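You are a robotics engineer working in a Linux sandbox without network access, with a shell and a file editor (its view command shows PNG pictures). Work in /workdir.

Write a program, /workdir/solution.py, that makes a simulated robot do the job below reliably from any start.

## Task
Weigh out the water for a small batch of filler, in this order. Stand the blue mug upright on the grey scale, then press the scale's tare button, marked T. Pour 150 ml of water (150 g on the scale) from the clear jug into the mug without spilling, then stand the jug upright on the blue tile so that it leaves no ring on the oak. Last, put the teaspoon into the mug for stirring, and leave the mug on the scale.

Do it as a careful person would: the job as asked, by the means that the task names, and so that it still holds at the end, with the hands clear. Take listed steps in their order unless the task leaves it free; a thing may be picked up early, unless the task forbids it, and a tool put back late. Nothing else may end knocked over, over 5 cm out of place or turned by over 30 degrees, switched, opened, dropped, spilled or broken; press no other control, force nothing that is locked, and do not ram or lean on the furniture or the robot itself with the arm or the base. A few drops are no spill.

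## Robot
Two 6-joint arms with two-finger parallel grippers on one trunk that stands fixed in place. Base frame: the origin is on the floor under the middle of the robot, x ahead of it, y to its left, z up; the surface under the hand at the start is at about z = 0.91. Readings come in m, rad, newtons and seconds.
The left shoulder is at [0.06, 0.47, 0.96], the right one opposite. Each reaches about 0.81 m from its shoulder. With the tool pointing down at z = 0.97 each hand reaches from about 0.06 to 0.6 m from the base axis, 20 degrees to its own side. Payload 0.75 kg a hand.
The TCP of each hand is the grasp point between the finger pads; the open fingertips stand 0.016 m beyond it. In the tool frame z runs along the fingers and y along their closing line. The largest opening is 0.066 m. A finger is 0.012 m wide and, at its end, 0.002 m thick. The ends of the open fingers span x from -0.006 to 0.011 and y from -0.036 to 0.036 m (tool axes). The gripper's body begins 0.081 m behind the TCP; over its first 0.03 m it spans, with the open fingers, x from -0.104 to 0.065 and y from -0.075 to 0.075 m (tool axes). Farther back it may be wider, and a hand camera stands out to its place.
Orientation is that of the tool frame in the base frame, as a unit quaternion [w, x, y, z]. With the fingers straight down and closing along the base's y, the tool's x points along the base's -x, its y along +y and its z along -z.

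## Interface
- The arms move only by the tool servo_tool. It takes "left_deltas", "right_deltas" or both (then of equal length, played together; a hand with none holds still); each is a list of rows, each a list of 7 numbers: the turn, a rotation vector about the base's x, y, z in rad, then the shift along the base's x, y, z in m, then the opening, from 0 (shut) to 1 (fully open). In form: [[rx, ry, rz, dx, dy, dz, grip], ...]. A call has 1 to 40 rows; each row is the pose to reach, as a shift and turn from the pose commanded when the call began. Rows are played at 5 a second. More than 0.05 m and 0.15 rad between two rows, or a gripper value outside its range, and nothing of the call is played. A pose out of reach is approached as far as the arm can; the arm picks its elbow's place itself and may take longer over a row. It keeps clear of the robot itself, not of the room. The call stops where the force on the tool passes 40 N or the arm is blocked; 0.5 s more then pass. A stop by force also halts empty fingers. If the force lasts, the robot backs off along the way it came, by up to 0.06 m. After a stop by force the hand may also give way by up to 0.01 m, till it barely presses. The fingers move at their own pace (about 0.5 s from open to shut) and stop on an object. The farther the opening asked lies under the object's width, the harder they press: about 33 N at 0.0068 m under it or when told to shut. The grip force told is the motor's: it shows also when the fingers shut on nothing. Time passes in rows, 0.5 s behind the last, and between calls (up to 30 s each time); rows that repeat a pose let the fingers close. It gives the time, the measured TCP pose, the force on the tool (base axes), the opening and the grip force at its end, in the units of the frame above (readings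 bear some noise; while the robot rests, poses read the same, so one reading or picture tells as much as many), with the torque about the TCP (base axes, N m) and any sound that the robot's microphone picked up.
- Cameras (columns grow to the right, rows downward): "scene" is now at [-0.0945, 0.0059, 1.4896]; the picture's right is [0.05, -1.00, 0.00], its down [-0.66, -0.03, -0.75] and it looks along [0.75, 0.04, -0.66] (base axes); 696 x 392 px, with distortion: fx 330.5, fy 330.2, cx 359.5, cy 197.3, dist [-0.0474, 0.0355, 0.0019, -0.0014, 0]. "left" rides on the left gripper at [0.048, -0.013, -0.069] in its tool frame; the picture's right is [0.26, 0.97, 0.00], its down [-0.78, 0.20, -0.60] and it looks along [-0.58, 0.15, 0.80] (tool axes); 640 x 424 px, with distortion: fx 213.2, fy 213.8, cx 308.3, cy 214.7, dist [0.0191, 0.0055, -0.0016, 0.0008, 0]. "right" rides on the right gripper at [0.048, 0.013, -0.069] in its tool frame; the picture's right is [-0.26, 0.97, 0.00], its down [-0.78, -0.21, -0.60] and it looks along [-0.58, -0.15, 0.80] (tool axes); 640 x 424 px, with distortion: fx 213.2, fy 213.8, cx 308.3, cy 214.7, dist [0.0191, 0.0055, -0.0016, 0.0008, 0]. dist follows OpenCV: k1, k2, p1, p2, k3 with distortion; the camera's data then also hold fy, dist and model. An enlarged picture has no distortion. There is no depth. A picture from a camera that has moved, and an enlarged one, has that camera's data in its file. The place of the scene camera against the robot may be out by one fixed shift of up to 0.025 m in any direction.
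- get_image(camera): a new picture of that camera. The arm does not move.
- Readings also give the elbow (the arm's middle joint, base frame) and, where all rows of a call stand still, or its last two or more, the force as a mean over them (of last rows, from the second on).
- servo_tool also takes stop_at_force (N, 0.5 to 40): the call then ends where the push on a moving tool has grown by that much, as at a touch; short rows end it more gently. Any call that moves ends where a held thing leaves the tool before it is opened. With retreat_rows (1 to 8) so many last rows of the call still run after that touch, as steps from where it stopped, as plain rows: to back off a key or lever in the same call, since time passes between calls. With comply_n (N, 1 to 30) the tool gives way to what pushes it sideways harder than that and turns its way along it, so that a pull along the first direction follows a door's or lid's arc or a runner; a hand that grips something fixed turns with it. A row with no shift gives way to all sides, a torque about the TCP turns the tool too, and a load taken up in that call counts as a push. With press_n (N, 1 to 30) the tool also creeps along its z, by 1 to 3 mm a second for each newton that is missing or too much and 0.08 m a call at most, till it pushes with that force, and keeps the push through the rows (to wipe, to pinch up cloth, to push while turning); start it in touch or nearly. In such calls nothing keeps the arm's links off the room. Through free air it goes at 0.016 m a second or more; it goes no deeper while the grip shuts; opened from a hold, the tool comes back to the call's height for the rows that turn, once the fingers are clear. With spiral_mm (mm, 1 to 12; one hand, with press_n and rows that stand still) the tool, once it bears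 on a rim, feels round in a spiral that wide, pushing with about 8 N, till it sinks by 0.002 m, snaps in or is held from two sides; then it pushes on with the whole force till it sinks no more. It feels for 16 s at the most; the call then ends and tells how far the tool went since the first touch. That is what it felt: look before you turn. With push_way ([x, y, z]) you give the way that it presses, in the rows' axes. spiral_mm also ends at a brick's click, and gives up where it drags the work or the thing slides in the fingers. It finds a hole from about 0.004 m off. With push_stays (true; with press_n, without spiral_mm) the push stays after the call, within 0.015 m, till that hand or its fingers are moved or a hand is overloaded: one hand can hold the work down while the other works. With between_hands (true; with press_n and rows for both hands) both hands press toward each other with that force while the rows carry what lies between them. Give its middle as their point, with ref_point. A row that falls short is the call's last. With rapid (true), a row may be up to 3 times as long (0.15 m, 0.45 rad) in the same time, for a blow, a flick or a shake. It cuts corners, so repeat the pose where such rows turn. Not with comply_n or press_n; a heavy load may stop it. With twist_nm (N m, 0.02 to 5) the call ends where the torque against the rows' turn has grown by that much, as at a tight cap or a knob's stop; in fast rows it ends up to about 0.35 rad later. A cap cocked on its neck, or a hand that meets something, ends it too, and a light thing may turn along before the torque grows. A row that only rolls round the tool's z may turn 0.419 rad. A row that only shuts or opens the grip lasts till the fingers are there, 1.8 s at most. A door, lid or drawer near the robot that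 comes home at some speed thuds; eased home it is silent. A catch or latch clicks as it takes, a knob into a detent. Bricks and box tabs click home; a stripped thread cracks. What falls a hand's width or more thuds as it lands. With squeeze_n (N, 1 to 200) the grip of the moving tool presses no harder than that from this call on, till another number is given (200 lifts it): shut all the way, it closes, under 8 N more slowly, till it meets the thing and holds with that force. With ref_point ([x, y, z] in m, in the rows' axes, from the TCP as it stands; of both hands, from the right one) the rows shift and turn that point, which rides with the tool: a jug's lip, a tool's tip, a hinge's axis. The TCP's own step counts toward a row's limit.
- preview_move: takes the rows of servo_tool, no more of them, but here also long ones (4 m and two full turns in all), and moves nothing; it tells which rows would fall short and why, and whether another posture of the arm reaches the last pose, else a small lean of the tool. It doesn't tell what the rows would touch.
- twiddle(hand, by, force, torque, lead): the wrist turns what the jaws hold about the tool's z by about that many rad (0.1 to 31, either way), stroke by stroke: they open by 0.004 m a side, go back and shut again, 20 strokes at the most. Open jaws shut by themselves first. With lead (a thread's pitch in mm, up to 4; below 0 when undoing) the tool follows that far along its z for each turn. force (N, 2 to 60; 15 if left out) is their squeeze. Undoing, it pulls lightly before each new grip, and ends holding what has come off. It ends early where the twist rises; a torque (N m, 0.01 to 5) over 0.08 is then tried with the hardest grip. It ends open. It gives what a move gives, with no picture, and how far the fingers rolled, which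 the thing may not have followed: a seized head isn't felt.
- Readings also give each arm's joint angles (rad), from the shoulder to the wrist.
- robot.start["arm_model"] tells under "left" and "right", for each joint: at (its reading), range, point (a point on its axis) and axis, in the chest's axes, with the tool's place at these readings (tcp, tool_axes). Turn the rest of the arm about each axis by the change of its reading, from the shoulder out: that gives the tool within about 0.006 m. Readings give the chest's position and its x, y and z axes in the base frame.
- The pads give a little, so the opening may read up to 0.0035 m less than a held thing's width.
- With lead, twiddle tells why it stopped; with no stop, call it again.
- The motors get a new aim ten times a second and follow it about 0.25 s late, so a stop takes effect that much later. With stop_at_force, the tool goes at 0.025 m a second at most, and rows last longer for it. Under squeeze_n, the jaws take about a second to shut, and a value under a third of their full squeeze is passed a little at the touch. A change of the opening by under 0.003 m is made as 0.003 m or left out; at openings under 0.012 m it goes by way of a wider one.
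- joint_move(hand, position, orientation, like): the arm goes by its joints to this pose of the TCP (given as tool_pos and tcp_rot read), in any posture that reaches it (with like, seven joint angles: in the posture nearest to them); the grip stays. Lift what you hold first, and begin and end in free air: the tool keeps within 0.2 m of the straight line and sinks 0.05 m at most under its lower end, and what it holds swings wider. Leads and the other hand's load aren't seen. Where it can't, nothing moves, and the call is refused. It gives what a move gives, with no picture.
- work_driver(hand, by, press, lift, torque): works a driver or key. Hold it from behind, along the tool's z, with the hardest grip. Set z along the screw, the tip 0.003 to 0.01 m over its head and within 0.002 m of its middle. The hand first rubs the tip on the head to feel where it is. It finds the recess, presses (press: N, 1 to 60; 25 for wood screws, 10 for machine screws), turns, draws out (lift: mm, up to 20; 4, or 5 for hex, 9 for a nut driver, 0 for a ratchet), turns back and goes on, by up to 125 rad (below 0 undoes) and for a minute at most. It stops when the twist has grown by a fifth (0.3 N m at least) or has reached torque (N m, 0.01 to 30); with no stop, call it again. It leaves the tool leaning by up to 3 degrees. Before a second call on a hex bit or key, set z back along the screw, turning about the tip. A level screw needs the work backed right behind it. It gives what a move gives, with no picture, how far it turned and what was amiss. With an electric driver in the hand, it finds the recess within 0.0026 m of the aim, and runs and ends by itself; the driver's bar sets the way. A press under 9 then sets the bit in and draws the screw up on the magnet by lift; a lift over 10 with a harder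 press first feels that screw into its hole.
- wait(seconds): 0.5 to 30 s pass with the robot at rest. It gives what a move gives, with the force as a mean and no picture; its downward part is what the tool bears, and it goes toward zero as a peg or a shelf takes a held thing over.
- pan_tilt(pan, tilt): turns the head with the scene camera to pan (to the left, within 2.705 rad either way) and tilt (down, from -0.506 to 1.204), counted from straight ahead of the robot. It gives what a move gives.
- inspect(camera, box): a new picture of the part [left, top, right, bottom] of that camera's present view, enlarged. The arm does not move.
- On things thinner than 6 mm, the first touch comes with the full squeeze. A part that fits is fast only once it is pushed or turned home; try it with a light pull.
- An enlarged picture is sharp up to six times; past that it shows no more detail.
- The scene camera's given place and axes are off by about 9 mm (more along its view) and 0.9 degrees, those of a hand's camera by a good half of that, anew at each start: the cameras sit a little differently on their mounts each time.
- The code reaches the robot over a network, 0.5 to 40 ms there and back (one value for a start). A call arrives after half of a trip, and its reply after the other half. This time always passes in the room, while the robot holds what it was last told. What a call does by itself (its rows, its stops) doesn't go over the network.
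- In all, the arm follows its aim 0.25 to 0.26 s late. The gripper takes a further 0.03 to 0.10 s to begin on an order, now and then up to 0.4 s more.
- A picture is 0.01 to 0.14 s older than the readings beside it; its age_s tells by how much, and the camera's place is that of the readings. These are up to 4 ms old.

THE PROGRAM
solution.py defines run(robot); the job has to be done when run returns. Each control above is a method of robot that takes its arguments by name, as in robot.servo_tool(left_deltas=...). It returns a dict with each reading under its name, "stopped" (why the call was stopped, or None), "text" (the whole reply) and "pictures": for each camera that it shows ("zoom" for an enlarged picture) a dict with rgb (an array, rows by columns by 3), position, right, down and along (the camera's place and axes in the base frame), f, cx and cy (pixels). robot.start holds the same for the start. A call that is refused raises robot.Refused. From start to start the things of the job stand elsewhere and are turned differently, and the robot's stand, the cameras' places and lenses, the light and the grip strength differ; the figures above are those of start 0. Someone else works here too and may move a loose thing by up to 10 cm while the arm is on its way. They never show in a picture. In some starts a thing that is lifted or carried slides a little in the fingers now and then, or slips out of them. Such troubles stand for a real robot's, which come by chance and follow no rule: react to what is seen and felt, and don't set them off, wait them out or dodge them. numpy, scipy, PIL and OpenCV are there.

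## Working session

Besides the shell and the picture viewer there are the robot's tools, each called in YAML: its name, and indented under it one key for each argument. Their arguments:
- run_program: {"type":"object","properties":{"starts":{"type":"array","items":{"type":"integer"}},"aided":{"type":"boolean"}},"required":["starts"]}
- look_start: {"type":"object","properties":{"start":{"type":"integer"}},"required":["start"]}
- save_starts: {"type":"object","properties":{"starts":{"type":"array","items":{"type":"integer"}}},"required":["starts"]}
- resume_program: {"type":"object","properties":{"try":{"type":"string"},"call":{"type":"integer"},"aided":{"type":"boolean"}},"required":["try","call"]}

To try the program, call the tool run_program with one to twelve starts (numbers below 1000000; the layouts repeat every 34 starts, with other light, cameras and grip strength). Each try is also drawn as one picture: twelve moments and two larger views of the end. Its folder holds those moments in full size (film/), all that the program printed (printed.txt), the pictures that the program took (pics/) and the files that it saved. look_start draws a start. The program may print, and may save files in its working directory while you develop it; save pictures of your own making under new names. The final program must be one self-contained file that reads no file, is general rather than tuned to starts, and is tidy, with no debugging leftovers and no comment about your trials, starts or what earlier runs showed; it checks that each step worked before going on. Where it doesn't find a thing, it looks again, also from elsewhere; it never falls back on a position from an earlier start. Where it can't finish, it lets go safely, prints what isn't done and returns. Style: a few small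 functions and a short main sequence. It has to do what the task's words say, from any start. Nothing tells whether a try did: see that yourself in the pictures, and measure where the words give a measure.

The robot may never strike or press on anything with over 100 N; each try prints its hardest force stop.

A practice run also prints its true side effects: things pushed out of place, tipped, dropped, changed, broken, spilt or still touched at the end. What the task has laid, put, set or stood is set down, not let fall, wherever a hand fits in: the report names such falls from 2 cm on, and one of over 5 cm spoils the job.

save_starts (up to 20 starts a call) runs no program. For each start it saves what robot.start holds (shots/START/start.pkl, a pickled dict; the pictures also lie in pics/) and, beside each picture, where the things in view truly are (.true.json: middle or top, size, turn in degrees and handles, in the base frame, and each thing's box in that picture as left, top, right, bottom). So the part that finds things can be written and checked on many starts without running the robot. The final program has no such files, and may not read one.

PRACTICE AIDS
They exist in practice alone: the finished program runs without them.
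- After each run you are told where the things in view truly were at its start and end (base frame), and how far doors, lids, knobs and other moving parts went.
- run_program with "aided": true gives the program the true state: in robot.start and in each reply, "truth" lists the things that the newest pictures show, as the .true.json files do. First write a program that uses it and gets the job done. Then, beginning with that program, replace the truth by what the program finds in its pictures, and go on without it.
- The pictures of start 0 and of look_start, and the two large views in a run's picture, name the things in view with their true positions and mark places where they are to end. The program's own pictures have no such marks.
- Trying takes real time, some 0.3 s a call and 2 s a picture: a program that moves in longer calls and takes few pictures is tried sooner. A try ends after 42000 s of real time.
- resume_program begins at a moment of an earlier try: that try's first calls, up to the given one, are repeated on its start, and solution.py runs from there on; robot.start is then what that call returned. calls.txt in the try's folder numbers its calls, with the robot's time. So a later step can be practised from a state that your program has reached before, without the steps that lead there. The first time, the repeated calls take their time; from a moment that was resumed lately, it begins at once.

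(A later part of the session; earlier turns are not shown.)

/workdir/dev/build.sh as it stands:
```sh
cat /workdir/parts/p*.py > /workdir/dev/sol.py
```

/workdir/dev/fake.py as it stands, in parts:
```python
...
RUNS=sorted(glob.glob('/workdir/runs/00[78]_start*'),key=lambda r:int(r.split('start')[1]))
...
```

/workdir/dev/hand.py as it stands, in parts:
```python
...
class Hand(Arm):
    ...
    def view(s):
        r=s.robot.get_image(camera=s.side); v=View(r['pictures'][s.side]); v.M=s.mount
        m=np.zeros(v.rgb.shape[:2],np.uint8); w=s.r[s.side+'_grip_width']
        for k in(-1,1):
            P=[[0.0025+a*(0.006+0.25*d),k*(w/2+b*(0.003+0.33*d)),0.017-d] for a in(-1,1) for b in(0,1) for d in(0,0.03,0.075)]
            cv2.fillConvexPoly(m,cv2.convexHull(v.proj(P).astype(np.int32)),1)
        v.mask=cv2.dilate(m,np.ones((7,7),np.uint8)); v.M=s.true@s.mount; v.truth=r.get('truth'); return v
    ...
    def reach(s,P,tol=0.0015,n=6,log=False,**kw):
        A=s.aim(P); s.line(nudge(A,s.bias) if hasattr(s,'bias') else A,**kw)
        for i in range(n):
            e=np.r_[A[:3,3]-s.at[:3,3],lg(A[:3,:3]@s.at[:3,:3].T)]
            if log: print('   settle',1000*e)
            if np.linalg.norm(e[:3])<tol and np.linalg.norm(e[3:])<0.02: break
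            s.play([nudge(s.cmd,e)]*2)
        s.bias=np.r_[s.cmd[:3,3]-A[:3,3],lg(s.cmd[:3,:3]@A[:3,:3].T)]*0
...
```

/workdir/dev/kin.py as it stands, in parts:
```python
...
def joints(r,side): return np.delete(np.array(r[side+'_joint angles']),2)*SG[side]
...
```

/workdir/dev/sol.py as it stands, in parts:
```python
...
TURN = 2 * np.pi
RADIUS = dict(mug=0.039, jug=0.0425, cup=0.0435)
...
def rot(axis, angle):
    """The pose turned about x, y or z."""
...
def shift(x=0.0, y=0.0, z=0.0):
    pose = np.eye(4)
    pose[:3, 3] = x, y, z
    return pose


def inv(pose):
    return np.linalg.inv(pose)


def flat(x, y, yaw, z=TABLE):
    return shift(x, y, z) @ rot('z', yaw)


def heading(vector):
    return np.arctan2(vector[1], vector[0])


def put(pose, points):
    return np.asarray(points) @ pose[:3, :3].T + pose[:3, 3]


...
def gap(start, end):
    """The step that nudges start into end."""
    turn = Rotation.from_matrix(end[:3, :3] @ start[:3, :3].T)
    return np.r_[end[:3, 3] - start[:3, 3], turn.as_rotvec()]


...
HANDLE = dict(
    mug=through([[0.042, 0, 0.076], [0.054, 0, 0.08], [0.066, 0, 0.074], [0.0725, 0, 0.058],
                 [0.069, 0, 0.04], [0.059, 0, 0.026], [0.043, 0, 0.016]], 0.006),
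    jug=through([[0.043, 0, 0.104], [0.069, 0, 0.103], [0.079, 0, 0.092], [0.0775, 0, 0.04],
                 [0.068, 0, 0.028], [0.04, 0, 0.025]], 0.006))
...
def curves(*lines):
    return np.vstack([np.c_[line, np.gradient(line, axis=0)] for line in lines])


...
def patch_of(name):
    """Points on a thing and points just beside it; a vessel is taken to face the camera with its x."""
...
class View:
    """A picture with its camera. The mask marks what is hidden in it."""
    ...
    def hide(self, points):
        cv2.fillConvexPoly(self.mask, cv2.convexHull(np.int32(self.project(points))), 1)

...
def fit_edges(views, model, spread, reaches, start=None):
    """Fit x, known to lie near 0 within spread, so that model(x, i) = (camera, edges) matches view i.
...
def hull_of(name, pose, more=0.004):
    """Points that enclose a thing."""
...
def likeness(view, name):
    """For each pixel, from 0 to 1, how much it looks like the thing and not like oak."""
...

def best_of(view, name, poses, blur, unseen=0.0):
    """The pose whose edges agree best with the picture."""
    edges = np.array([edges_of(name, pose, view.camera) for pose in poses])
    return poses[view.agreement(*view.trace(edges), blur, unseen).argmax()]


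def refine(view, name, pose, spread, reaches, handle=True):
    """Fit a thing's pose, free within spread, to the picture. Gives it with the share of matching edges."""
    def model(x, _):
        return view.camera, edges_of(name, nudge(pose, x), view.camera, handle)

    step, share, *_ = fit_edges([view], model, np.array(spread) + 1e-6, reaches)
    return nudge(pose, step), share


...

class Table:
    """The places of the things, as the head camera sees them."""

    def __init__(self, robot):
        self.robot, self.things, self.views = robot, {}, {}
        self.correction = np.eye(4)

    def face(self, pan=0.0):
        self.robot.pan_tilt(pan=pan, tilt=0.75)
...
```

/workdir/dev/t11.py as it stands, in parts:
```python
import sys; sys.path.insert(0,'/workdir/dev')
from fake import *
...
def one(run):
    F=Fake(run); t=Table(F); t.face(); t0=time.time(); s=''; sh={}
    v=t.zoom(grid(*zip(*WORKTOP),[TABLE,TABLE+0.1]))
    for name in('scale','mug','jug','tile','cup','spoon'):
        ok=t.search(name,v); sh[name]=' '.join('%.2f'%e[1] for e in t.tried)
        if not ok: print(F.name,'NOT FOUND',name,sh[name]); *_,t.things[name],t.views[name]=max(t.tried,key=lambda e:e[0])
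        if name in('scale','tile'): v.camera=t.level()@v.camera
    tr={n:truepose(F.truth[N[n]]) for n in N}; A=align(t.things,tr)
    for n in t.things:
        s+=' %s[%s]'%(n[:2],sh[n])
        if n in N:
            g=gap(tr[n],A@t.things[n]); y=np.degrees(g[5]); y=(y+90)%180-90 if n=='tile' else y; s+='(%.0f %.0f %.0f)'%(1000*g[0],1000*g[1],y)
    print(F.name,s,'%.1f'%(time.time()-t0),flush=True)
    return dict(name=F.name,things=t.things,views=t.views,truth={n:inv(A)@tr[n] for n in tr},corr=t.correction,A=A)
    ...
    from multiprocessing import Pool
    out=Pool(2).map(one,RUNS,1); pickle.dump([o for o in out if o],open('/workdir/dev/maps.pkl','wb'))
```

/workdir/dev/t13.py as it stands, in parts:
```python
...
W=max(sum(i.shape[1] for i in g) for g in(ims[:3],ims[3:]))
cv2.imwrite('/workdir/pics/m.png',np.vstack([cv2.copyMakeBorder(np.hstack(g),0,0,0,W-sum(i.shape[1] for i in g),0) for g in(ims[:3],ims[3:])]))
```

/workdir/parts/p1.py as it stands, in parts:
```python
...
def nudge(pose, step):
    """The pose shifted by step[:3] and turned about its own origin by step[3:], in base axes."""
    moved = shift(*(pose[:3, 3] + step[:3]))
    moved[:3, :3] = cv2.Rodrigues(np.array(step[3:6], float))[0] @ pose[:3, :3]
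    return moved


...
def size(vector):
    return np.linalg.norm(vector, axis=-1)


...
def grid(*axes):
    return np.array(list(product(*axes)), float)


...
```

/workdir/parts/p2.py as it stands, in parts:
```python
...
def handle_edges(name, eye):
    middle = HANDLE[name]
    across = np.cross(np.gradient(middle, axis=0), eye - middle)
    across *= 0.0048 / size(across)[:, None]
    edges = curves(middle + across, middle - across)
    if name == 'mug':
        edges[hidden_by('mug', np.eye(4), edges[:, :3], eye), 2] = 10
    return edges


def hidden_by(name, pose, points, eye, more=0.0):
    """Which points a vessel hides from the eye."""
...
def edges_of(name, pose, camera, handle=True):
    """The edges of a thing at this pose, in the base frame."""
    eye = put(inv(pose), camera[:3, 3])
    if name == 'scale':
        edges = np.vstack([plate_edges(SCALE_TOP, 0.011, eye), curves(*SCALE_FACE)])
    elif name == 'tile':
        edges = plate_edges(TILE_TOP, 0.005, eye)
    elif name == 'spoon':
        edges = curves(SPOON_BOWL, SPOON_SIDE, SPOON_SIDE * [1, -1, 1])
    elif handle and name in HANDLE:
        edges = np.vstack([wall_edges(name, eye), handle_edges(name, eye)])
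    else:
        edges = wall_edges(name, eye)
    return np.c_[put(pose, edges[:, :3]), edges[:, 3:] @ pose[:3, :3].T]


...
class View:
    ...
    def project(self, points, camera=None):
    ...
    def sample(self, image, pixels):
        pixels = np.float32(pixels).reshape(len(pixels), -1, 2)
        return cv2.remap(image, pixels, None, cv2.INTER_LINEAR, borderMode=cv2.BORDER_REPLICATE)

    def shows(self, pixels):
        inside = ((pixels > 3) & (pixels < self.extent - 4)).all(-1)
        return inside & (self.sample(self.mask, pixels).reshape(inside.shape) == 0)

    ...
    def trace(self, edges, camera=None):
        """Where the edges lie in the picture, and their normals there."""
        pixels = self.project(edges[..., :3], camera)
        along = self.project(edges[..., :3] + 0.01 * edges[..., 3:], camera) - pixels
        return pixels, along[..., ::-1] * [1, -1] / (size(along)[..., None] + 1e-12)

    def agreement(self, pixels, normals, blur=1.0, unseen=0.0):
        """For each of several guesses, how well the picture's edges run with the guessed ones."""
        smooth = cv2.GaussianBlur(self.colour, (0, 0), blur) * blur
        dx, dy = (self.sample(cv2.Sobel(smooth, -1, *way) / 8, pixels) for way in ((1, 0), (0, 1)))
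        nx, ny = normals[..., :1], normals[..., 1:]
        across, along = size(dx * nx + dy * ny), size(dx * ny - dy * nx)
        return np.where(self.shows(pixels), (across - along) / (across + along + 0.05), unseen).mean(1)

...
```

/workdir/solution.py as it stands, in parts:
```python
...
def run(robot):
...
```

```bash
cd /workdir; cat > dev/ed.py <<'E'
def sub(f,a,b):
    f='/workdir/parts/'+f+'.py'; s=open(f).read(); assert s.count(a)==1,(f,s.count(a),a); open(f,'w').write(s.replace(a,b))
def between(f,a,b,new):
    f='/workdir/parts/'+f+'.py'; s=open(f).read(); i=s.index(a); j=s.index(b,i+1) if b else len(s); open(f,'w').write(s[:i]+new+s[j:])
E
python3 - <<'E'
import sys; sys.path.insert(0,'dev')
from ed import *
between('p3','def best_of','def refine','''def slide(view, name, pose):
    """Move a rough pose over the table to where its edges agree best with the picture."""
    steps = grid(*[np.arange(-9, 10) * 0.0035] * 2, *[[0]] * 4)
    poses = [pose @ rot('z', turn) for turn in ([0] if name in RADIUS else np.arange(-3, 4) * 0.045)]
    edges = np.vstack([edges_of(name, turned, view.camera, False) + steps[:, None] for turned in poses])
    row, k = divmod(view.agreement(*view.trace(edges), 2).argmax(), len(steps))
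    return nudge(poses[row], steps[k])


def spin(view, name, pose):
    """Turn a pose on the spot until the handle or the display lies where the picture shows it."""
    poses = [pose @ rot('z', turn) for turn in np.arange(0, TURN, np.pi if name == 'scale' else 0.05)]
    scores = view.agreement(*view.trace(np.array([edges_of(name, p, view.camera) for p in poses])), 1.2, 0.15)
    if name == 'mug':
        blue, body = 2 * likeness(view, name) - 1, np.zeros_like(view.mask)
        cv2.fillConvexPoly(body, cv2.convexHull(np.int32(view.project(hull_of(name, pose, 0.002)))), 1)
        blue[body + view.mask > 0] = 0
        scores += view.sample(blue, view.project([put(p, HANDLE[name] + [0, 0, 0.002]) for p in poses])).mean(1) / 2
    return poses[scores.argmax()]


''')
between('p3',"    if name == 'spoon':\n        pose = best_of",'class Table','''    pose, share = refine(view, name, slide(view, name, pose), spread, [10, 8, 6, 4, 3, 2] if lift else [4, 3, 2], False)
    if name in ('scale', *HANDLE):
        pose, share = refine(view, name, spin(view, name, pose), spread, [3, 2, 2])
    return pose, share


''')
E
sed -i "s/for name in('scale','mug','jug','tile','cup','spoon'):/for name in('scale','mug','cup','jug','tile','spoon'):/" dev/t11.py; sh dev/build.sh; OMP_NUM_THREADS=1 python3 dev/t11.py | sort -n
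```

```text
0  sc[0.84](1 0 -0) mu[0.63](-1 -1 11) cu[0.62 0.92] ju[0.66 0.18 0.17](-2 -1 -2) ti[0.98](2 1 -0) sp[0.84](1 0 -0) 2.1
1  sc[0.67](-1 1 -0) mu[0.70](3 -4 -1) cu[0.62 0.50 0.88] ju[0.44](1 4 0) ti[0.75](-2 -0 0) sp[0.74 0.36 0.25](-0 2 1) 2.2
2  sc[0.86](-0 -0 0) mu[0.75](-0 -2 1) cu[0.42 0.52 0.95] ju[0.69 0.19](-0 2 -1) ti[0.84](1 1 -1) sp[0.53 0.11](-6 -2 6) 2.3
4  sc[0.71](-8 137 -16) mu[0.64](-71 158 -15) cu[0.57 0.32 0.38] ju[0.24 0.26 0.16](-9 -401 -69) ti[0.18 0.56 0.25](88 105 -16) sp[0.53 0.63 0.54](21 192 -16) 2.5
4 NOT FOUND jug 0.24 0.26 0.16
5  sc[0.71](1 -0 0) mu[0.67](-0 -1 1) cu[0.67 0.93 0.35] ju[0.63](-1 1 0) ti[0.83](1 -0 0) sp[0.74 0.32 0.25](-1 -1 1) 2.1
6  sc[0.78](-0 0 0) mu[0.61](-1 -0 4) cu[0.52 0.42 0.93] ju[0.48 0.13](-1 -1 1) ti[0.56](2 1 -1) sp[0.68](0 -1 -1) 2.4
8  sc[0.82](1 -1 -0) mu[0.76](1 -0 -0) cu[0.72 0.93 0.38] ju[0.49 0.19 0.15](-3 1 -0) ti[0.94](2 -0 -0) sp[0.79 0.42 0.20](-1 0 -1) 2.7
9  sc[0.74](-1 -0 -0) mu[0.63](0 -2 147) cu[0.65 0.85 0.28] ju[0.52](-0 0 2) ti[1.00](2 2 1) sp[0.81](-1 -4 1) 2.1
10  sc[0.61](-73 84 13) mu[0.66](-28 86 11) cu[0.37 0.68 0.15] ju[0.25 0.24 0.12](259 -255 61) ti[0.67](-158 85 13) sp[0.81 0.40](-79 31 13) 2.3
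10 NOT FOUND jug 0.25 0.24 0.12
11  sc[0.80](0 -1 -0) mu[0.64](0 -2 -2) cu[0.63 0.93 0.28] ju[0.55 0.26](-1 2 0) ti[0.95](1 1 0) sp[0.70 0.14 0.39](1 -3 1) 2.3
12  sc[0.63](-1 -1 -0) mu[0.60](0 -2 -2) cu[0.70 0.92 0.33] ju[0.55](-2 2 2) ti[0.65](2 1 -0) sp[0.75 0.32 0.30](-1 -2 1) 2.3
13  sc[0.69](-1 0 -1) mu[0.68](1 -0 101) cu[0.90 0.55 0.27] ju[0.49 0.29](-2 -0 -1) ti[0.78](2 -0 -0) sp[0.79 0.23](-2 1 0) 2.4
14  sc[0.61](-98 64 5) mu[0.48](-83 49 4) cu[0.33] ju[0.13 0.10 0.37](304 -185 6) ti[0.82](-123 72 4) sp[0.70 0.46](-95 51 6) 2.5
14 NOT FOUND cup 0.33
15  sc[0.75](-1 1 -0) mu[0.61](0 1 1) cu[0.65 0.93 0.28] ju[0.54](-4 -1 2) ti[0.82](4 -1 1) sp[0.60](-5 0 -4) 2.5
16  sc[0.81](-1 -0 0) mu[0.62](1 -3 173) cu[0.60 0.93 0.33] ju[0.59 0.26 0.18](1 3 0) ti[0.76](-0 1 -1) sp[0.77 0.19 0.25](-1 -2 -0) 2.3
17  sc[0.78](-27 128 -21) mu[0.68](-120 126 106) cu[0.60 0.27 0.47] ju[0.29 0.29 0.30](79 -315 -171) ti[0.81](68 61 -20) sp[0.35 0.70 0.31](-73 198 -20) 2.8
17 NOT FOUND jug 0.29 0.29 0.30
18  sc[0.75](-0 -1 -1) mu[0.55](0 -2 50) cu[0.42 0.93 0.35] ju[0.51](-1 1 0) ti[0.88](1 1 -0) sp[0.82 0.32 0.33](-2 -1 0) 2.2
19  sc[0.61](-1 -0 0) mu[0.62](0 -1 3) cu[0.52 0.93 0.35] ju[0.45 0.17](1 0 -1) ti[0.49](0 1 0) sp[0.70 0.28](0 -4 0) 2.8
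37  sc[0.76](-0 -0 0) mu[0.64](-0 -2 -1) cu[0.30 0.72 0.93] ju[0.62](-2 1 0) ti[0.51](2 2 0) sp[0.49 0.32](-1 -0 0) 2.5
41  sc[0.79](-86 58 8) mu[0.87](-49 48 7) cu[0.65 0.30 0.33] ju[0.18 0.04 0.38](257 -172 6) ti[0.71](-121 66 7) sp[0.65](-88 32 7) 2.4
```

```bash
cd /workdir; sed -i "s/for name in('scale','mug','cup','jug','tile','spoon'):/for name in('scale','mug','jug','tile','cup','spoon'):/" dev/t11.py; OMP_NUM_THREADS=1 python3 dev/t11.py | sort -n; cat > dev/t15.py <<'E'
import sys; sys.path.insert(0,'/workdir/dev')
from sol import *
import pickle
D=pickle.load(open('/workdir/dev/maps.pkl','rb'))
for d in D:
    s=d['name']
    for n in('jug','cup'):
        v=d['views'][n]; P=d['things'][n]; P=flat(*P[:2,3],heading(v.camera[:3,3]-P[:3,3]))
        a,b=[v.sample(v.colour,v.project(put(P,p)))[:,0]-[0,v.oak,0] for p in patch_of(n)]
        s+='  %s in %s out %s'%(n,np.percentile(a[:,1],[10,50,90]).round(2),np.percentile(b[:,1],[10,50,90]).round(2))
    print(s)
E
python3 dev/t15.py
```

```text
0  sc[0.84](1 0 -0) mu[0.63](-1 -1 11) ju[0.66 0.18 0.36](-2 -1 -2) ti[0.98](2 1 -0) cu[0.93] sp[0.84](1 0 -0) 2.1
1  sc[0.67](-1 1 -0) mu[0.70](3 -4 -1) ju[0.44](1 4 0) ti[0.75](-2 -0 0) cu[0.90 0.13 0.38] sp[0.74 0.36 0.25](-0 2 1) 2.0
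2  sc[0.86](-0 -0 0) mu[0.75](-0 -2 1) ju[0.69 0.19](-0 2 -1) ti[0.84](1 1 -1) cu[0.95 0.28 0.28] sp[0.53 0.11](-6 -2 6) 2.1
4  sc[0.71](-0 -1 -1) mu[0.64](0 -2 1) ju[0.60 0.25](-2 2 2) ti[0.18 0.48 0.59](2 2 -0) cu[0.37] sp[0.70 0.09 0.35](-1 1 0) 2.2
5  sc[0.71](1 -0 0) mu[0.67](-0 -1 1) ju[0.63](-1 1 0) ti[0.83](1 -0 0) cu[0.93 0.35] sp[0.74 0.32 0.35](-1 -1 1) 2.1
6  sc[0.78](-0 0 0) mu[0.61](-1 -0 4) ju[0.48 0.13](-1 -1 1) ti[0.56](2 1 -1) cu[0.42 0.87] sp[0.68](0 -1 -1) 2.0
8  sc[0.82](1 -1 -0) mu[0.76](1 -0 -0) ju[0.49 0.19 0.15](-3 1 -0) ti[0.94](2 -0 -0) cu[0.92 0.50 0.10] sp[0.79 0.42 0.21](-1 0 -1) 2.3
9  sc[0.74](-1 -0 -0) mu[0.63](0 -2 147) ju[0.52](-0 0 2) ti[1.00](2 2 1) cu[0.85 0.32] sp[0.81](-1 -4 1) 1.9
10  sc[0.61](-1 -2 1) mu[0.66](1 -4 -2) ju[0.56 0.25](1 4 -1) ti[0.68](-2 1 -0) cu[0.60] sp[0.82 0.28 0.35](2 -2 0) 2.0
11  sc[0.80](0 -1 -0) mu[0.64](0 -2 -2) ju[0.55 0.26](-1 2 0) ti[0.95](1 1 0) cu[0.93 0.33] sp[0.70 0.14 0.39](1 -3 1) 2.2
12  sc[0.63](-1 -1 -0) mu[0.60](0 -2 -2) ju[0.55 0.59](-2 2 2) ti[0.65](2 1 -0) cu[0.92 0.27] sp[0.75 0.32 0.30](-1 -2 1) 2.4
13  sc[0.69](-1 0 -1) mu[0.68](1 -0 101) ju[0.49 0.39 0.29](-2 -0 -1) ti[0.78](2 -0 -0) cu[0.93 0.30] sp[0.79 0.23](-2 1 0) 2.2
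14  sc[0.61](1 1 -0) mu[0.48](-1 -2 -1) ju[0.56](-3 -1 -2) ti[0.82](3 2 -1) cu[0.93 0.13 0.15] sp[0.70 0.39](0 -0 1) 1.9
15  sc[0.75](-1 1 -0) mu[0.61](0 1 1) ju[0.54](-4 -1 2) ti[0.82](4 -1 1) cu[0.93 0.34] sp[0.60](-5 0 -4) 2.4
16  sc[0.81](-1 -0 0) mu[0.62](1 -3 173) ju[0.31 0.59 0.20](1 3 0) ti[0.76](-0 1 -1) cu[0.93 0.23] sp[0.77 0.19](-1 -2 -0) 2.0
17  sc[0.78](-1 0 -0) mu[0.68](0 -1 126) ju[0.56](-2 -1 -2) ti[0.81](3 2 0) cu[0.20] sp[0.29 0.72 0.33](-3 0 0) 2.0
17 NOT FOUND cup 0.20
18  sc[0.75](-0 -1 -1) mu[0.55](0 -2 50) ju[0.51](-1 1 0) ti[0.88](1 1 -0) cu[0.92 0.37] sp[0.82 0.32 0.33](-2 -1 0) 2.2
19  sc[0.61](-1 -0 0) mu[0.62](0 -1 3) ju[0.45 0.17](1 0 -1) ti[0.49](0 1 0) cu[0.93 0.37] sp[0.70 0.28](0 -4 0) 1.9
37  sc[0.76](-0 -0 0) mu[0.64](-0 -2 -1) ju[0.62](-2 1 0) ti[0.51](2 2 0) cu[0.32 0.93] sp[0.49 0.32](-1 -0 0) 2.0
41  sc[0.79](-1 -0 0) mu[0.87](1 -3 -1) ju[0.53 0.16 0.20](1 3 1) ti[0.74](-0 0 -1) cu[0.32 0.93] sp[0.54](-3 -2 -5) 2.0
0  jug in [0.17 0.71 0.82] out [-0.19 -0.02  1.12]  cup in [0.16 0.46 0.54] out [-0.29 -0.25  0.1 ]
1  jug in [0.3  0.74 0.82] out [-0.36 -0.16  0.81]  cup in [0.07 0.29 0.44] out [-0.35 -0.31 -0.28]
2  jug in [0.34 0.75 0.81] out [-0.36 -0.    0.12]  cup in [-0.13  0.34  0.43] out [-0.56 -0.5  -0.09]
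4  jug in [0.3  0.72 0.8 ] out [-0.23 -0.18  0.05]  cup in [0.12 0.32 0.57] out [-0.22 -0.18  0.15]
5  jug in [0.31 0.7  0.78] out [-0.46 -0.07  0.69]  cup in [-0.02  0.38  0.48] out [-0.49 -0.43 -0.09]
6  jug in [0.44 0.72 0.81] out [-0.05  0.03  0.16]  cup in [-0.02  0.5   0.58] out [-0.25 -0.11 -0.01]
8  jug in [0.08 0.69 0.75] out [-0.42 -0.04  0.05]  cup in [0.07 0.3  0.41] out [-0.49 -0.36 -0.28]
9  jug in [0.48 0.76 0.81] out [-0.02  0.06  0.3 ]  cup in [-0.02  0.45  0.54] out [-0.18 -0.13  0.18]
10  jug in [0.58 0.76 0.81] out [-0.15  0.03  0.84]  cup in [0.19 0.41 0.54] out [-0.27 -0.21 -0.05]
11  jug in [0.53 0.76 0.82] out [-0.19  0.01  0.06]  cup in [0.09 0.45 0.51] out [-0.46 -0.42 -0.19]
12  jug in [0.48 0.73 0.8 ] out [-0.12  0.01  0.08]  cup in [0.1  0.45 0.6 ] out [-0.2  -0.16 -0.13]
13  jug in [0.37 0.77 0.83] out [-0.38 -0.11  0.29]  cup in [0.18 0.44 0.54] out [-0.46 -0.41 -0.03]
14  jug in [0.12 0.72 0.8 ] out [-0.21 -0.03  0.17]  cup in [-0.08  0.33  0.44] out [-0.51 -0.43 -0.1 ]
15  jug in [0.29 0.73 0.78] out [-0.27 -0.04  0.01]  cup in [0.19 0.44 0.53] out [-0.54 -0.47 -0.15]
16  jug in [0.46 0.73 0.81] out [-0.13 -0.02  1.23]  cup in [0.19 0.47 0.53] out [-0.18 -0.15 -0.11]
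17  jug in [0.27 0.78 0.84] out [-0.22 -0.14  0.06]  cup in [0.09 0.31 0.56] out [-0.17 -0.13  0.09]
18  jug in [0.56 0.75 0.84] out [-0.21  0.01  0.15]  cup in [0.16 0.48 0.58] out [-0.37 -0.29 -0.19]
19  jug in [0.57 0.81 0.85] out [-0.22  0.01  0.06]  cup in [0.33 0.43 0.56] out [-0.38 -0.32 -0.24]
37  jug in [0.54 0.76 0.8 ] out [-0.21 -0.09  0.24]  cup in [0.11 0.4  0.54] out [-0.26 -0.2  -0.16]
41  jug in [0.52 0.75 0.81] out [-0.23 -0.01  1.12]  cup in [-0.13  0.29  0.44] out [-0.31 -0.24 -0.13]
```

```bash
cd /workdir; sed -i 's/^BLUENESS = .*/BLUENESS = dict(mug=(1.6, 9), scale=(0.25, 1.0), jug=(0.52, 1.2), tile=(0.7, 1.8), cup=(0.1, 0.7))/' parts/p3.py; sh dev/build.sh; cat > dev/t15.py <<'E'
import sys; sys.path.insert(0,'/workdir/dev')
from sol import *
import pickle
D=pickle.load(open('/workdir/dev/maps.pkl','rb')); ims=[]
for d in D:
    v=d['views']['mug']; P=d['things']['mug']; P=flat(*P[:2,3],heading(d['truth']['mug'][:,0]))
    if d['name'] in('0','9','13','16','17','18','41','10'):
        print(d['name'],(v.sample(v.colour,v.project(put(P,HANDLE['mug'])))[:,0,1]-v.oak).round(1))
        c=v.project(put(P,[0,0,.05])); k=2.2; M=np.array([[k,0,200-k*c[0]],[0,k,200-k*c[1]]])
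        im=cv2.warpAffine(v.rgb[...,::-1],M,(400,400),flags=cv2.INTER_CUBIC); im=cv2.convertScaleAbs(im,alpha=1.5)
        for p in v.project(edges_of('mug',P,v.camera)[:,:3])@M[:,:2].T+M[:,2]: cv2.circle(im,tuple(np.int32(p*8)),6,(0,255,0),-1,cv2.LINE_AA,3)
        ims.append(im)
cv2.imwrite('/workdir/pics/m.png',np.vstack([np.hstack(ims[i:i+4]) for i in range(0,8,4)]))
E
python3 dev/t15.py
```

```text
0 [1.7 1.6 1.7 1.7 1.7 1.6 1.3 1.7 1.7 1.7 1.6 1.6 1.5 1.4 1.5 1.5 1.6]
9 [1.  0.6 0.6 0.6 0.6 0.6 0.6 0.6 0.7 0.5 0.5 0.6 0.6 0.6 2.3 2.9 2.9]
10 [1.7 1.6 1.7 1.7 1.7 1.7 1.7 1.7 1.7 1.7 1.6 1.5 1.5 1.5 1.6 1.6 1.5]
13 [0.5 0.5 1.3 1.3 1.4 1.4 1.4 1.5 1.6 1.6 1.5 1.5 1.5 1.5 1.6 1.  1.7]
16 [1.  0.7 0.7 0.7 0.9 0.7 0.7 0.7 0.6 0.5 0.5 0.4 0.4 1.9 2.8 3.  3.1]
17 [1.4 1.5 1.4 1.5 1.5 1.5 1.4 1.4 1.4 1.4 1.5 1.5 1.5 1.5 1.6 1.6 1.5]
18 [1.7 1.6 1.7 1.7 1.7 1.7 1.7 1.8 1.8 1.7 1.7 1.6 1.6 1.5 1.5 1.5 1.5]
41 [0.8 0.7 0.6 0.7 0.9 0.7 0.7 0.7 0.7 0.5 0.4 0.4 0.4 0.5 2.  2.9 3. ]
```

View /workdir/pics/m.png

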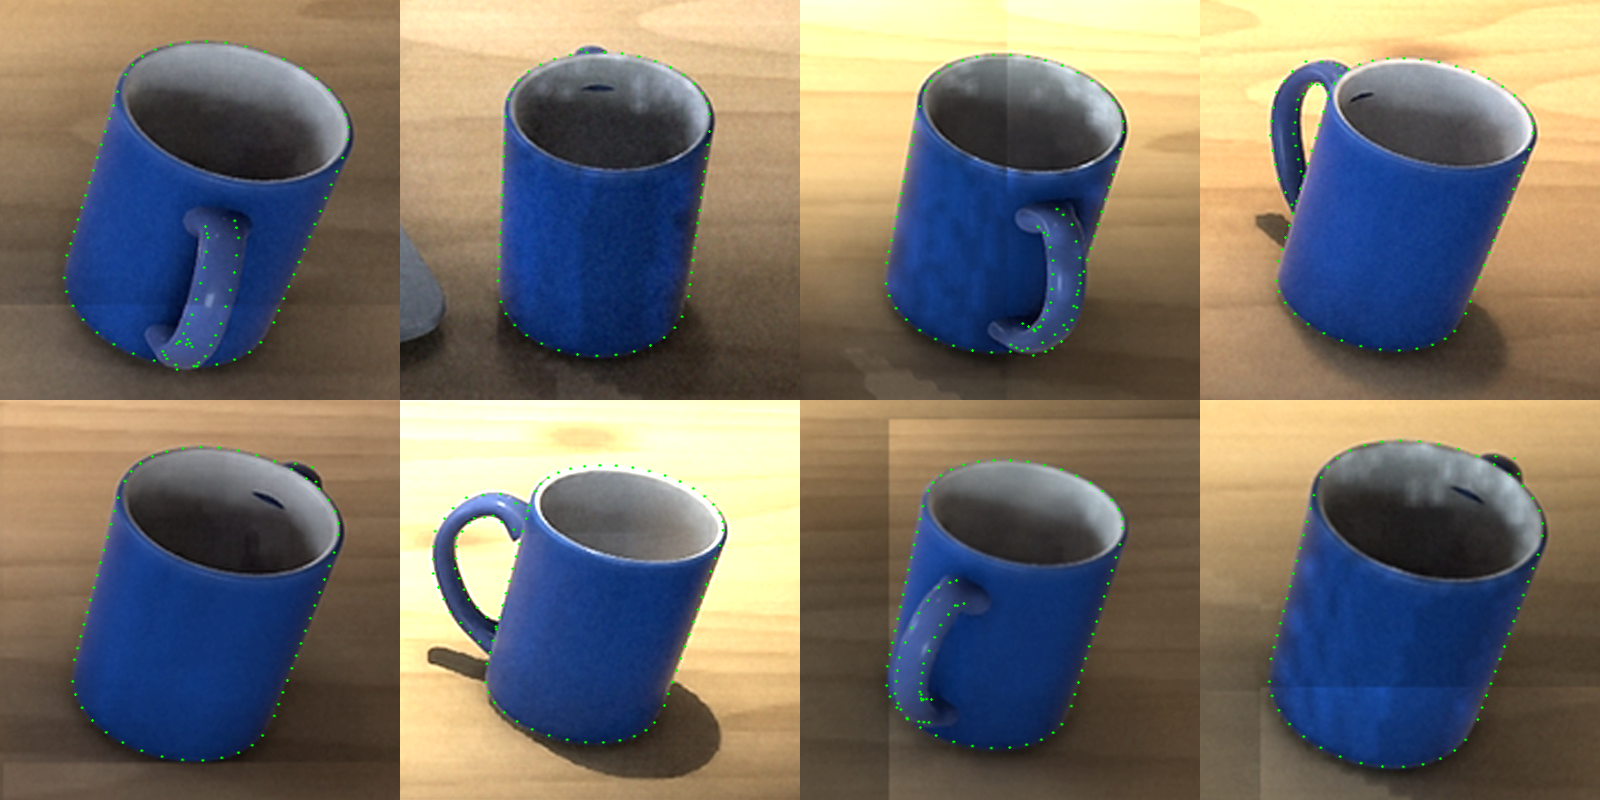

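```bash
cd /workdir; python3 - <<'E'
import sys; sys.path.insert(0,'dev')
from ed import *
sub('p2',"    across *= 0.0048 / size(across)[:, None]\n","    across *= np.array([0.005, 0.007, 0.005]) / size(across)[:, None]\n")
between('p3',"    if name == 'mug':\n        blue, body","    return poses[scores.argmax()]",'''    if name == 'mug':
        points = np.vstack([put(p, HANDLE[name]) for p in poses])
        blue = 2 * view.sample(likeness(view, 'handle'), view.project(points))[:, 0] - 1
        seen = view.shows(view.project(points)) & ~hidden_by(name, pose, points, view.camera[:3, 3], 0.002)
        scores += (blue * seen).reshape(len(poses), -1).mean(1) / 2
''')
sub('p3',"BLUENESS = dict(mug=(1.6, 9), scale=(0.25, 1.0), jug=(0.52, 1.2), tile=(0.7, 1.8), cup=(0.1, 0.7))","BLUENESS = dict(mug=(1.6, 9), handle=(1.05, 2.1), scale=(0.25, 1.0), jug=(0.52, 1.2), tile=(0.7, 1.8),\n                cup=(0.1, 0.7))")
E
sh dev/build.sh; OMP_NUM_THREADS=1 python3 dev/t11.py | sort -n
```

```text
0  sc[0.84](0 0 0) mu[0.66](-1 -2 -1) ju[0.53 0.18](-0 -0 -3) ti[0.98](1 1 -0) cu[0.93 0.26] sp[0.84](0 -1 -0) 1.9
1  sc[0.67](-2 0 0) mu[0.63](1 -4 -170) ju[0.50](1 1 -1) ti[0.73](-1 2 -0) cu[0.90] sp[0.74 0.39 0.07](-0 -1 1) 1.8
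2  sc[0.86](0 1 -0) mu[0.73](-0 1 0) ju[0.62 0.19](-2 -1 -3) ti[0.82](2 -0 -1) cu[0.30 0.95] sp[0.65 0.14](-1 2 1) 1.9
4  sc[0.71](-0 -1 -1) mu[0.64](0 -2 0) ju[0.56 0.31](-1 2 2) ti[0.18 0.48 0.67](1 2 -0) cu[0.33 0.90] sp[0.67 0.42 0.50](-2 1 0) 2.1
5  sc[0.71](0 -0 0) mu[0.72](-1 -2 -1) ju[0.78 0.26](0 1 0) ti[0.81](0 0 0) cu[0.93 0.35] sp[0.72 0.33 0.35](-2 -2 1) 2.1
6  sc[0.78](-0 0 0) mu[0.61](-1 -0 -1) ju[0.55 0.16](-1 -1 3) ti[0.56](2 1 -1) cu[0.88 0.28] sp[0.70](0 -1 -1) 1.9
8  sc[0.82](0 -1 -0) mu[0.77](1 -1 0) ju[0.54 0.12 0.18](-3 1 -1) ti[0.92](2 0 -0) cu[0.53 0.92] sp[0.60 0.18 0.44](-4 1 -5) 2.3
9  sc[0.74](-1 -0 -0) mu[0.73](0 -2 23) ju[0.64](-0 0 0) ti[1.00](2 2 1) cu[0.85 0.32] sp[0.77](-1 -4 1) 1.8
10  sc[0.61](-1 -1 1) mu[0.66](1 -4 -0) ju[0.52 0.33](1 4 -0) ti[0.68](-2 1 -0) cu[0.88] sp[0.84 0.28 0.28](2 -1 0) 1.8
11  sc[0.80](0 -1 -0) mu[0.68](0 -2 -1) ju[0.52 0.26](-1 2 2) ti[0.96](1 1 0) cu[0.93 0.25] sp[0.68 0.12 0.39](0 -3 1) 2.0
12  sc[0.63](-1 -1 -0) mu[0.71](-0 -2 -1) ju[0.63](-2 2 2) ti[0.65](2 1 -0) cu[0.92 0.28] sp[0.77 0.33 0.32](-1 -2 1) 2.0
13  sc[0.69](-1 1 -1) mu[0.77](1 -0 -1) ju[0.62](-1 -0 1) ti[0.78](2 -0 -0) cu[0.93 0.42] sp[0.77 0.26](-2 1 0) 1.9
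14  sc[0.61](1 1 -0) mu[0.51](-1 -2 -1) ju[0.49](-2 -1 -2) ti[0.82](3 3 -1) cu[0.27 0.93] sp[0.70 0.42](-0 -0 1) 1.7
15  sc[0.75](-1 0 -0) mu[0.69](0 1 2) ju[0.60](-4 -1 2) ti[0.82](4 -0 1) cu[0.93 0.35] sp[0.60 0.28 0.09](-2 1 -0) 2.0
16  sc[0.81](-1 -0 0) mu[0.79](1 -3 -0) ju[0.51 0.24](1 3 1) ti[0.73](-0 1 -1) cu[0.93 0.30] sp[0.75 0.16](-1 -2 -0) 1.7
17  sc[0.78](-1 -0 -0) mu[0.71](1 -2 -0) ju[0.61](-2 1 1) ti[0.74](2 1 0) cu[0.17 0.92] sp[0.72 0.30 0.28](-2 -0 1) 1.9
18  sc[0.75](-0 -1 -1) mu[0.55](0 -2 1) ju[0.57](-1 1 -0) ti[0.88](1 1 -0) cu[0.92 0.37] sp[0.81 0.35 0.33](-2 -1 0) 2.0
19  sc[0.61](-1 -0 0) mu[0.64](0 -1 1) ju[0.49 0.13](0 0 48) ti[0.49](0 1 0) cu[0.93 0.33] sp[0.68 0.16](0 -4 0) 1.7
37  sc[0.76](-1 -0 0) mu[0.67](-0 -3 -0) ju[0.50](-1 1 1) ti[0.51](2 2 1) cu[0.93 0.48] sp[0.51 0.28](-1 -1 0) 1.9
41  sc[0.79](-1 -0 0) mu[0.87](1 -3 1) ju[0.57 0.16 0.07](1 3 1) ti[0.74](-0 0 -1) cu[0.38 0.93] sp[0.56](-3 -2 -5) 1.8
```

```bash
cd /workdir; cat > parts/p4.py <<'E'


# ------------------------------------------------------------------------------------- the arms
# The joints are: turn and lean of the shoulder, bend of the elbow, and twist, bend and roll of the wrist.

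SHOULDER = dict(left=np.array([0.06, 0.47, 0.96]), right=np.array([0.06, -0.47, 0.96]))
UPPER_ARM, FOREARM, HAND = 0.3058, 0.3, 0.1997
LOWEST, HIGHEST = np.array([[-1.9, -1.3, 0.15, -2.6, 0.15, -3.0], [1.9, 1.38, 2.6, 2.6, 2.17, 3.0]])
FRICTION = np.array([0.003, 0.013, 0.009, 0.004, 0.004, 0.003])
STIFFNESS = np.array([80, 80, 80, 40, 40, 40])
WIDEST = 0.066
TIP = shift(0.0025, 0, 0.016)
GRIPPER = np.array([[0, y, -0.098, 0.024] for y in (-0.055, -0.02, 0.02, 0.055)]
                   + [[0.048, y, -0.075, 0.019] for y in (-0.013, 0.013)]
                   + [[-0.045, 0, -0.11, 0.03], [-0.08, 0, -0.112, 0.036], [0, 0, -0.14, 0.04], [0, 0, -0.2, 0.045]])
FINGER = np.array([[0.0025, 0.002, 0.011, 0.006], [0.0025, 0.005, -0.005, 0.01], [0.0025, 0.009, -0.028, 0.016],
                   [0.0025, 0.012, -0.058, 0.022]])
# Upright solids: middle along the thing's x, half length, half width, rounding, top.
SOLIDS = dict(mug=[(0, 0, 0, 0.039, 0.095), (0.055, 0.015, 0, 0.008, 0.085)],
              jug=[(0, 0, 0, 0.042, 0.12), (0.06, 0.018, 0, 0.007, 0.11)], cup=[(0, 0, 0, 0.046, 0.115)],
              scale=[(0, 0.065, 0.09, 0.02, 0.019)], tile=[(0, 0.075, 0.0375, 0, 0.008)],
              spoon=[(0, 0.06, 0, 0.013, 0.013)])


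def links(side, joints):
    """The poses of elbow, wrist and tool."""
    turn, lean, bend, twist, tip, roll = joints
    elbow = shift(*SHOULDER[side]) @ rot('z', turn) @ rot('y', lean) @ shift(z=UPPER_ARM)
    wrist = elbow @ rot('y', bend) @ shift(z=FOREARM)
    return elbow, wrist, wrist @ rot('z', twist) @ rot('y', tip) @ rot('z', roll) @ shift(z=HAND)


def solve(side, pose):
    """The joints for a pose of the tool; the elbow comes out straight if it is out of reach."""
    wrist = put(pose, [0, 0, -HAND]) - SHOULDER[side]
    bend = np.arccos(np.clip((wrist @ wrist - UPPER_ARM ** 2 - FOREARM ** 2) / (2 * UPPER_ARM * FOREARM), -1, 1))
    lean = heading([wrist[2], size(wrist[:2])]) - heading([UPPER_ARM + FOREARM * np.cos(bend), FOREARM * np.sin(bend)])
    rest = (rot('z', heading(wrist)) @ rot('y', lean + bend)).T @ pose
    return np.array([heading(wrist), lean, bend, heading(rest[:, 2]), np.arccos(np.clip(rest[2, 2], -1, 1)),
                     heading([-rest[2, 0], rest[2, 1]])])


def jacobian(side, joints):
    pose = links(side, joints)[2]
    return np.stack([gap(pose, links(side, joints + step)[2]) for step in 1e-4 * np.eye(6)], 1) / 1e-4


def tool(point, azimuth, pitch, roll=0.0):
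    """The tool with its fingertips at a point, pitched down; unrolled, its camera is underneath."""
    return shift(*point) @ rot('z', azimuth) @ rot('y', np.pi / 2 + pitch) @ rot('z', roll) @ inv(TIP)


def between(start, end, step=0.02, turn=0.08):
    """Poses on the straight way from start to end."""
    way = gap(start, end)
    count = int(max(size(way[:3]) / step, size(way[3:]) / turn)) + 1
    return [nudge(start, way * (k + 1) / count) for k in range(count)]


def finger_edges(opening):
    lines = []
    for side in (-1, 1):
        def spot(across, back, out=0.0):
            return [0.0025 + across, side * (opening / 2 + out + 0.041 * back), 0.016 - back]

        lines += [np.linspace(spot(-0.0057, 0.003), spot(-0.017, 0.05), 14), np.linspace(spot(-0.003, 0), spot(0.003, 0), 6),
                  np.linspace(spot(0.006, 0.004, 0.0022), spot(0.0146, 0.04, 0.0127), 12)]
        lines += [np.linspace(spot(k * 0.001, 0.024), spot(k * 0.0072, 0.048), 7) for k in (-1, 1)]
    return curves(*lines)


def clearance(balls, things):
    """The least distance from balls (x, y, z, radius) to the things."""
    least = np.inf
    for name, pose in things.items():
        x, y, z = ((balls[:, :3] - pose[:3, 3]) @ pose[:3, :3]).T
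        for middle, length, width, rounding, top in SOLIDS[name]:
            aside = np.hypot(np.maximum(np.abs(x - middle) - length, 0), np.maximum(np.abs(y) - width, 0)) - rounding
            outside = np.hypot(np.maximum(aside, 0), np.maximum(z - top, 0))
            least = min(least, (outside + np.minimum(np.maximum(aside, z - top), 0) - balls[:, 3]).min())
    return least


def without(things, *names):
    return {name: pose for name, pose in things.items() if name not in names}


class Drift:
    """How far a hand's true pose in the map lies from its reading: a Gaussian process over the joints."""
    SPREAD = np.r_[0.015, 0.025, 0.025, 0.035, 0.035, 0.045, 0.022, 0.016, 0.008, 0.002, 0.002, 0.002]

    def __init__(self, side):
        self.side, self.seen, self.weights, self.gram = side, [], None, None

    def causes(self, joints):
        """What joint offsets, a shift of the map and a shift of the tool would do to the pose."""
        turn, lean, bend, twist, tip, _ = joints
        elbow, wrist, pose = links(self.side, joints)
        axes = np.array([[0, 0, 1], elbow[:3, 1], elbow[:3, 1], wrist[:3, 2], (wrist @ rot('z', twist))[:3, 1], pose[:3, 2]])
        arms = pose[:3, 3] - np.array([SHOULDER[self.side]] * 2 + [elbow[:3, 3]] + [wrist[:3, 3]] * 3)
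        return np.block([[np.cross(axes, arms).T, np.eye(3), pose[:3, :3]], [axes.T, np.zeros((3, 6))]]) * self.SPREAD

    def kernel(self, joints, others):
        causes, local = self.causes(joints), np.diag([0.0025] * 3 + [0.006] * 3) ** 2
        return np.hstack([causes @ theirs.T + local * np.exp(-size(joints - other) ** 2) for other, theirs, *_ in others])

    def add(self, joints, error, covariance):
        self.seen.append((joints, self.causes(joints), error, covariance))
        self.gram = np.vstack([self.kernel(entry[0], self.seen) for entry in self.seen])
        self.gram += block_diag(*[entry[3] for entry in self.seen])
        self.weights = np.linalg.solve(self.gram, np.concatenate([entry[2] for entry in self.seen]))

    def mean(self, joints):
        return self.kernel(joints, self.seen) @ self.weights if self.seen else np.zeros(6)

    def covariance(self, joints):
        prior = self.kernel(joints, [(joints, self.causes(joints))]) + np.diag([0.0015] * 3 + [0.005] * 3) ** 2
        if not self.seen:
            return prior
        shared = self.kernel(joints, self.seen)
        return prior - shared @ np.linalg.solve(self.gram, shared.T)


def find_mount(view, opening):
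    """Where a hand's camera truly sits on the tool, from the fingers in its picture."""
    edges, steps = finger_edges(opening), grid(*[np.arange(-9, 10) * 0.001] * 3, *[[0]] * 3)
    rough = steps[view.agreement(*view.trace(edges - steps[:, None])).argmax()]
    step, share, *_ = fit_edges([view], lambda x, _: (nudge(view.camera, x), edges), [0.004] * 3 + [0.002] * 3,
                                [5, 3, 2, 2], rough)
    return nudge(view.camera, step) if share > 0.5 else view.camera


def map_edges(things, camera):
    """The edges of the mapped things that a camera can see."""
    parts = []
    for name, pose in without(things, 'spoon').items():
        edges = edges_of(name, pose, camera, False)
        for other in RADIUS.keys() & things.keys() - {name}:
            edges[hidden_by(other, things[other], edges[:, :3], camera[:3, 3], 0.003), 2] = 10
        parts.append(edges)
    return np.vstack(parts)


def register(view, things, hand, mount, covariance):
    """Fit a hand's pose so that its picture matches the map: the pose, its covariance, and the number of matches."""
    random, root = np.random.default_rng(0), np.linalg.cholesky(covariance)
    edges = map_edges(things, hand @ mount)
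    edges = edges[(edges[:, 2] < 5) & (put(inv(hand @ mount), edges[:, :3])[:, 2] > 0.03)][::2]
    local = np.c_[edges[:, :3] - hand[:3, 3], edges[:, 3:]].reshape(-1, 3)
    elite = np.zeros((1, 6))
    for count, width, blur in ((4000, 1.1, 4), (2000, 0.3, 3), (1500, 0.15, 2), (1000, 0.07, 1.2)) if len(edges) else ():
        tries = np.vstack([elite, random.choice(elite, count) + width * random.normal(size=(count, 6))])
        steps = tries @ root.T
        turned = (local @ Rotation.from_rotvec(steps[:, 3:]).as_matrix()).reshape(len(tries), -1, 6)
        turned[..., :3] += hand[:3, 3] - Rotation.from_rotvec(-steps[:, 3:]).apply(steps[:, :3])[:, None]
        scores = view.agreement(*view.trace(turned, hand @ mount), blur) - 0.002 * size(tries) ** 2
        elite = tries[np.argsort(-scores)[:count // 100]]

    def model(x, _):
        camera = nudge(hand, root @ x) @ mount
        return camera, map_edges(things, camera)

    x, share, matches, left = fit_edges([view], model, [2.0] * 6, [4, 3, 3, 2, 2], elite[0])
    return nudge(hand, root @ x), root @ left @ root.T, matches, share, size(x)
E
cat > dev/t16.py <<'E'
import sys; sys.path.insert(0,'/workdir/dev')
from sol import *
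from fake import *
import kin, pickle, time
D={d['name']:d for d in pickle.load(open('/workdir/dev/maps.pkl','rb'))}
def hide_fingers(view,opening):
    for k in (-1,1):
        view.hide([[0.0025+a*(0.008+0.25*d),k*(opening/2-0.002+b*(0.007+0.33*d)),0.019-d] for a in(-1,1) for b in(0,1) for d in(0,0.03,0.075)])
def one(run):
    R=pickle.load(open(run+'/data.pkl','rb')); name=run.split('start')[1]; things=D[name]['things']; s=name; t0=time.time(); out=[]
    for side in('left','right'):
        v=View(R['start']['pictures'][side]); v.camera=inv(kin.pose(R['start'],side))@v.camera; mount=find_mount(v,0.066); gp=Drift(side); s+=' |'
        for L in R['looks']:
            if L['side']!=side: continue
            at=kin.pose(L['r'],side); q=solve(side,at); v=View(L['pic']); v.camera=mount; hide_fingers(v,0.066)
            guess=nudge(at,gp.mean(q)); P,C,n,sh,x=register(v,things,guess,mount,gp.covariance(q))
            P0,*_=register(v,things,at,mount,Drift(side).covariance(q))
            g=gap(guess,P); s+=' %3d/%.2f x%.1f %2.0fmm%s'%(n,sh,x,1000*size(g[:3]),'*' if size(gap(P,P0)[:3])>0.006 else ' ')
            if n>40: gp.add(q,gap(at,P),9*C+np.diag([0.001]*3+[0.003]*3)**2)
            v.camera=P@mount; out.append(v)
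    print(s,'%.0f'%(time.time()-t0),flush=True); return name,out
if __name__=='__main__':
    from multiprocessing import Pool
    pickle.dump(dict(Pool(2).map(one,RUNS,1)),open('/workdir/dev/looks.pkl','wb'))
E
sh dev/build.sh; OMP_NUM_THREADS=1 python3 dev/t16.py | sort -n
```

```text
0 | 227/0.73 x0.8  7mm  225/0.73 x0.1  0mm  196/0.84 x1.8  4mm  | 205/0.76 x0.9 13mm  254/0.82 x0.6  4mm  217/0.68 x2.7  7mm  7
1 |  17/0.61 x2.9 33mm   16/0.59 x2.6 15mm   17/0.61 x2.6 17mm  | 175/0.81 x2.0 29mm  222/0.81 x1.2  5mm  206/0.70 x2.1  7mm  6
2 | 247/0.84 x1.9 15mm  273/0.83 x1.8  7mm  215/0.83 x3.7  8mm  | 196/0.74 x1.7 11mm  201/0.77 x0.7  1mm  204/0.78 x1.0  2mm  7
4 | 235/0.79 x3.2 18mm  253/0.85 x2.0  3mm  250/0.84 x1.0  2mm  | 202/0.84 x3.2 15mm  190/0.79 x1.2  3mm  189/0.79 x1.1  2mm  6
5 | 232/0.90 x1.5  8mm  216/0.86 x2.3 13mm  188/0.91 x2.6  7mm  | 203/0.81 x1.6 20mm  195/0.78 x0.4  1mm  227/0.72 x3.8  8mm  6
6 | 230/0.86 x1.6 19mm  292/0.86 x3.0  3mm  232/0.86 x3.2  8mm  | 184/0.77 x1.5 26mm  237/0.80 x1.4  4mm  209/0.70 x1.0  3mm  7
8 | 210/0.78 x1.9 12mm  208/0.77 x0.7  1mm  209/0.78 x0.8  1mm  | 196/0.73 x1.9  6mm  211/0.79 x0.2  0mm  202/0.76 x0.2  0mm  6
9 | 238/0.78 x1.7 10mm  230/0.80 x2.4 10mm  220/0.84 x2.8  9mm  | 232/0.76 x1.5 12mm  229/0.75 x0.3  1mm  236/0.77 x0.3  1mm  6
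10 | 202/0.68 x1.5 22mm  250/0.75 x1.3  5mm  170/0.77 x0.8  2mm  | 198/0.76 x1.5 19mm  238/0.81 x2.5 10mm  226/0.66 x2.0  5mm  6
11 | 224/0.85 x1.8 21mm  238/0.80 x1.9  3mm  236/0.83 x1.9  3mm  | 197/0.72 x1.0 21mm  198/0.73 x0.2  1mm  211/0.73 x1.2  4mm  6
12 | 219/0.92 x1.1 10mm  230/0.86 x2.0  4mm  240/0.91 x2.5  3mm  | 219/0.78 x0.8 13mm  180/0.85 x1.3  3mm  194/0.68 x1.5  5mm  7
13 | 234/0.81 x1.3 10mm  176/0.93 x2.1  8mm  243/0.77 x1.7  5mm  | 207/0.82 x1.1 10mm  227/0.88 x2.1  5mm  196/0.66 x2.2  4mm  6
14 | 235/0.85 x2.3 18mm  282/0.81 x1.2  3mm  191/0.74 x1.3  3mm  | 202/0.83 x1.8 23mm  241/0.84 x1.3  4mm  194/0.77 x1.4  5mm  7
15 | 251/0.86 x3.8 15mm  251/0.88 x2.0  8mm  219/0.77 x2.0  7mm  | 179/0.66 x1.7 19mm  236/0.80 x1.8  5mm  204/0.82 x1.8  4mm  6
16 | 219/0.77 x3.4 13mm  188/0.87 x1.8  8mm  237/0.71 x0.7  2mm  | 182/0.83 x1.6 14mm  216/0.79 x1.9  6mm  216/0.66 x1.4  4mm  6
17 | 182/0.81 x1.9 13mm  175/0.84 x0.6  2mm  187/0.67 x1.4  3mm  | 224/0.85 x2.4  8mm  183/0.80 x1.1  4mm  217/0.76 x1.4  3mm  6
18 | 238/0.89 x1.4 19mm  184/0.83 x2.8  9mm  266/0.81 x2.5  4mm  | 209/0.73 x1.6 15mm  165/0.77 x1.5  5mm  167/0.63 x1.6  5mm  6
19 | 240/0.89 x2.4 29mm  205/0.86 x1.5  3mm  270/0.83 x2.3  7mm  | 186/0.80 x1.9 36mm  219/0.86 x1.2  4mm  182/0.79 x0.7  1mm  6
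37 | 212/0.75 x1.2  9mm  193/0.76 x1.9  4mm  248/0.78 x2.0  6mm  | 194/0.75 x1.9  4mm  209/0.72 x1.8  4mm  225/0.71 x2.1  3mm  6
41 | 239/0.82 x1.3 10mm  233/0.79 x1.9  5mm  227/0.81 x2.6  7mm  | 198/0.76 x2.0  6mm  206/0.81 x1.8  3mm  191/0.75 x1.4  3mm  6
```

```bash
cd /workdir; cat > dev/t17.py <<'E'
import sys; sys.path.insert(0,'/workdir/dev')
from sol import *
import pickle
D={d['name']:d for d in pickle.load(open('/workdir/dev/maps.pkl','rb'))}; L=pickle.load(open('/workdir/dev/looks.pkl','rb')); ims=[]
for n,i in(('1',0),('1',1),('1',3),('5',0),('5',1),('5',2)):
    v=L[n][i]; im=v.rgb[...,::-1].copy(); im[v.mask>0]//=2
    for p in v.project(map_edges(D[n]['things'],v.camera)[:,:3]): cv2.circle(im,tuple(np.int32(p*8)),4,(0,0,255),-1,cv2.LINE_AA,3)
    ims.append(im[:330,40:600])
cv2.imwrite('/workdir/pics/m.png',np.vstack([np.hstack(ims[i:i+3]) for i in range(0,6,3)]))
E
python3 dev/t17.py
```

```text
(no output)
```

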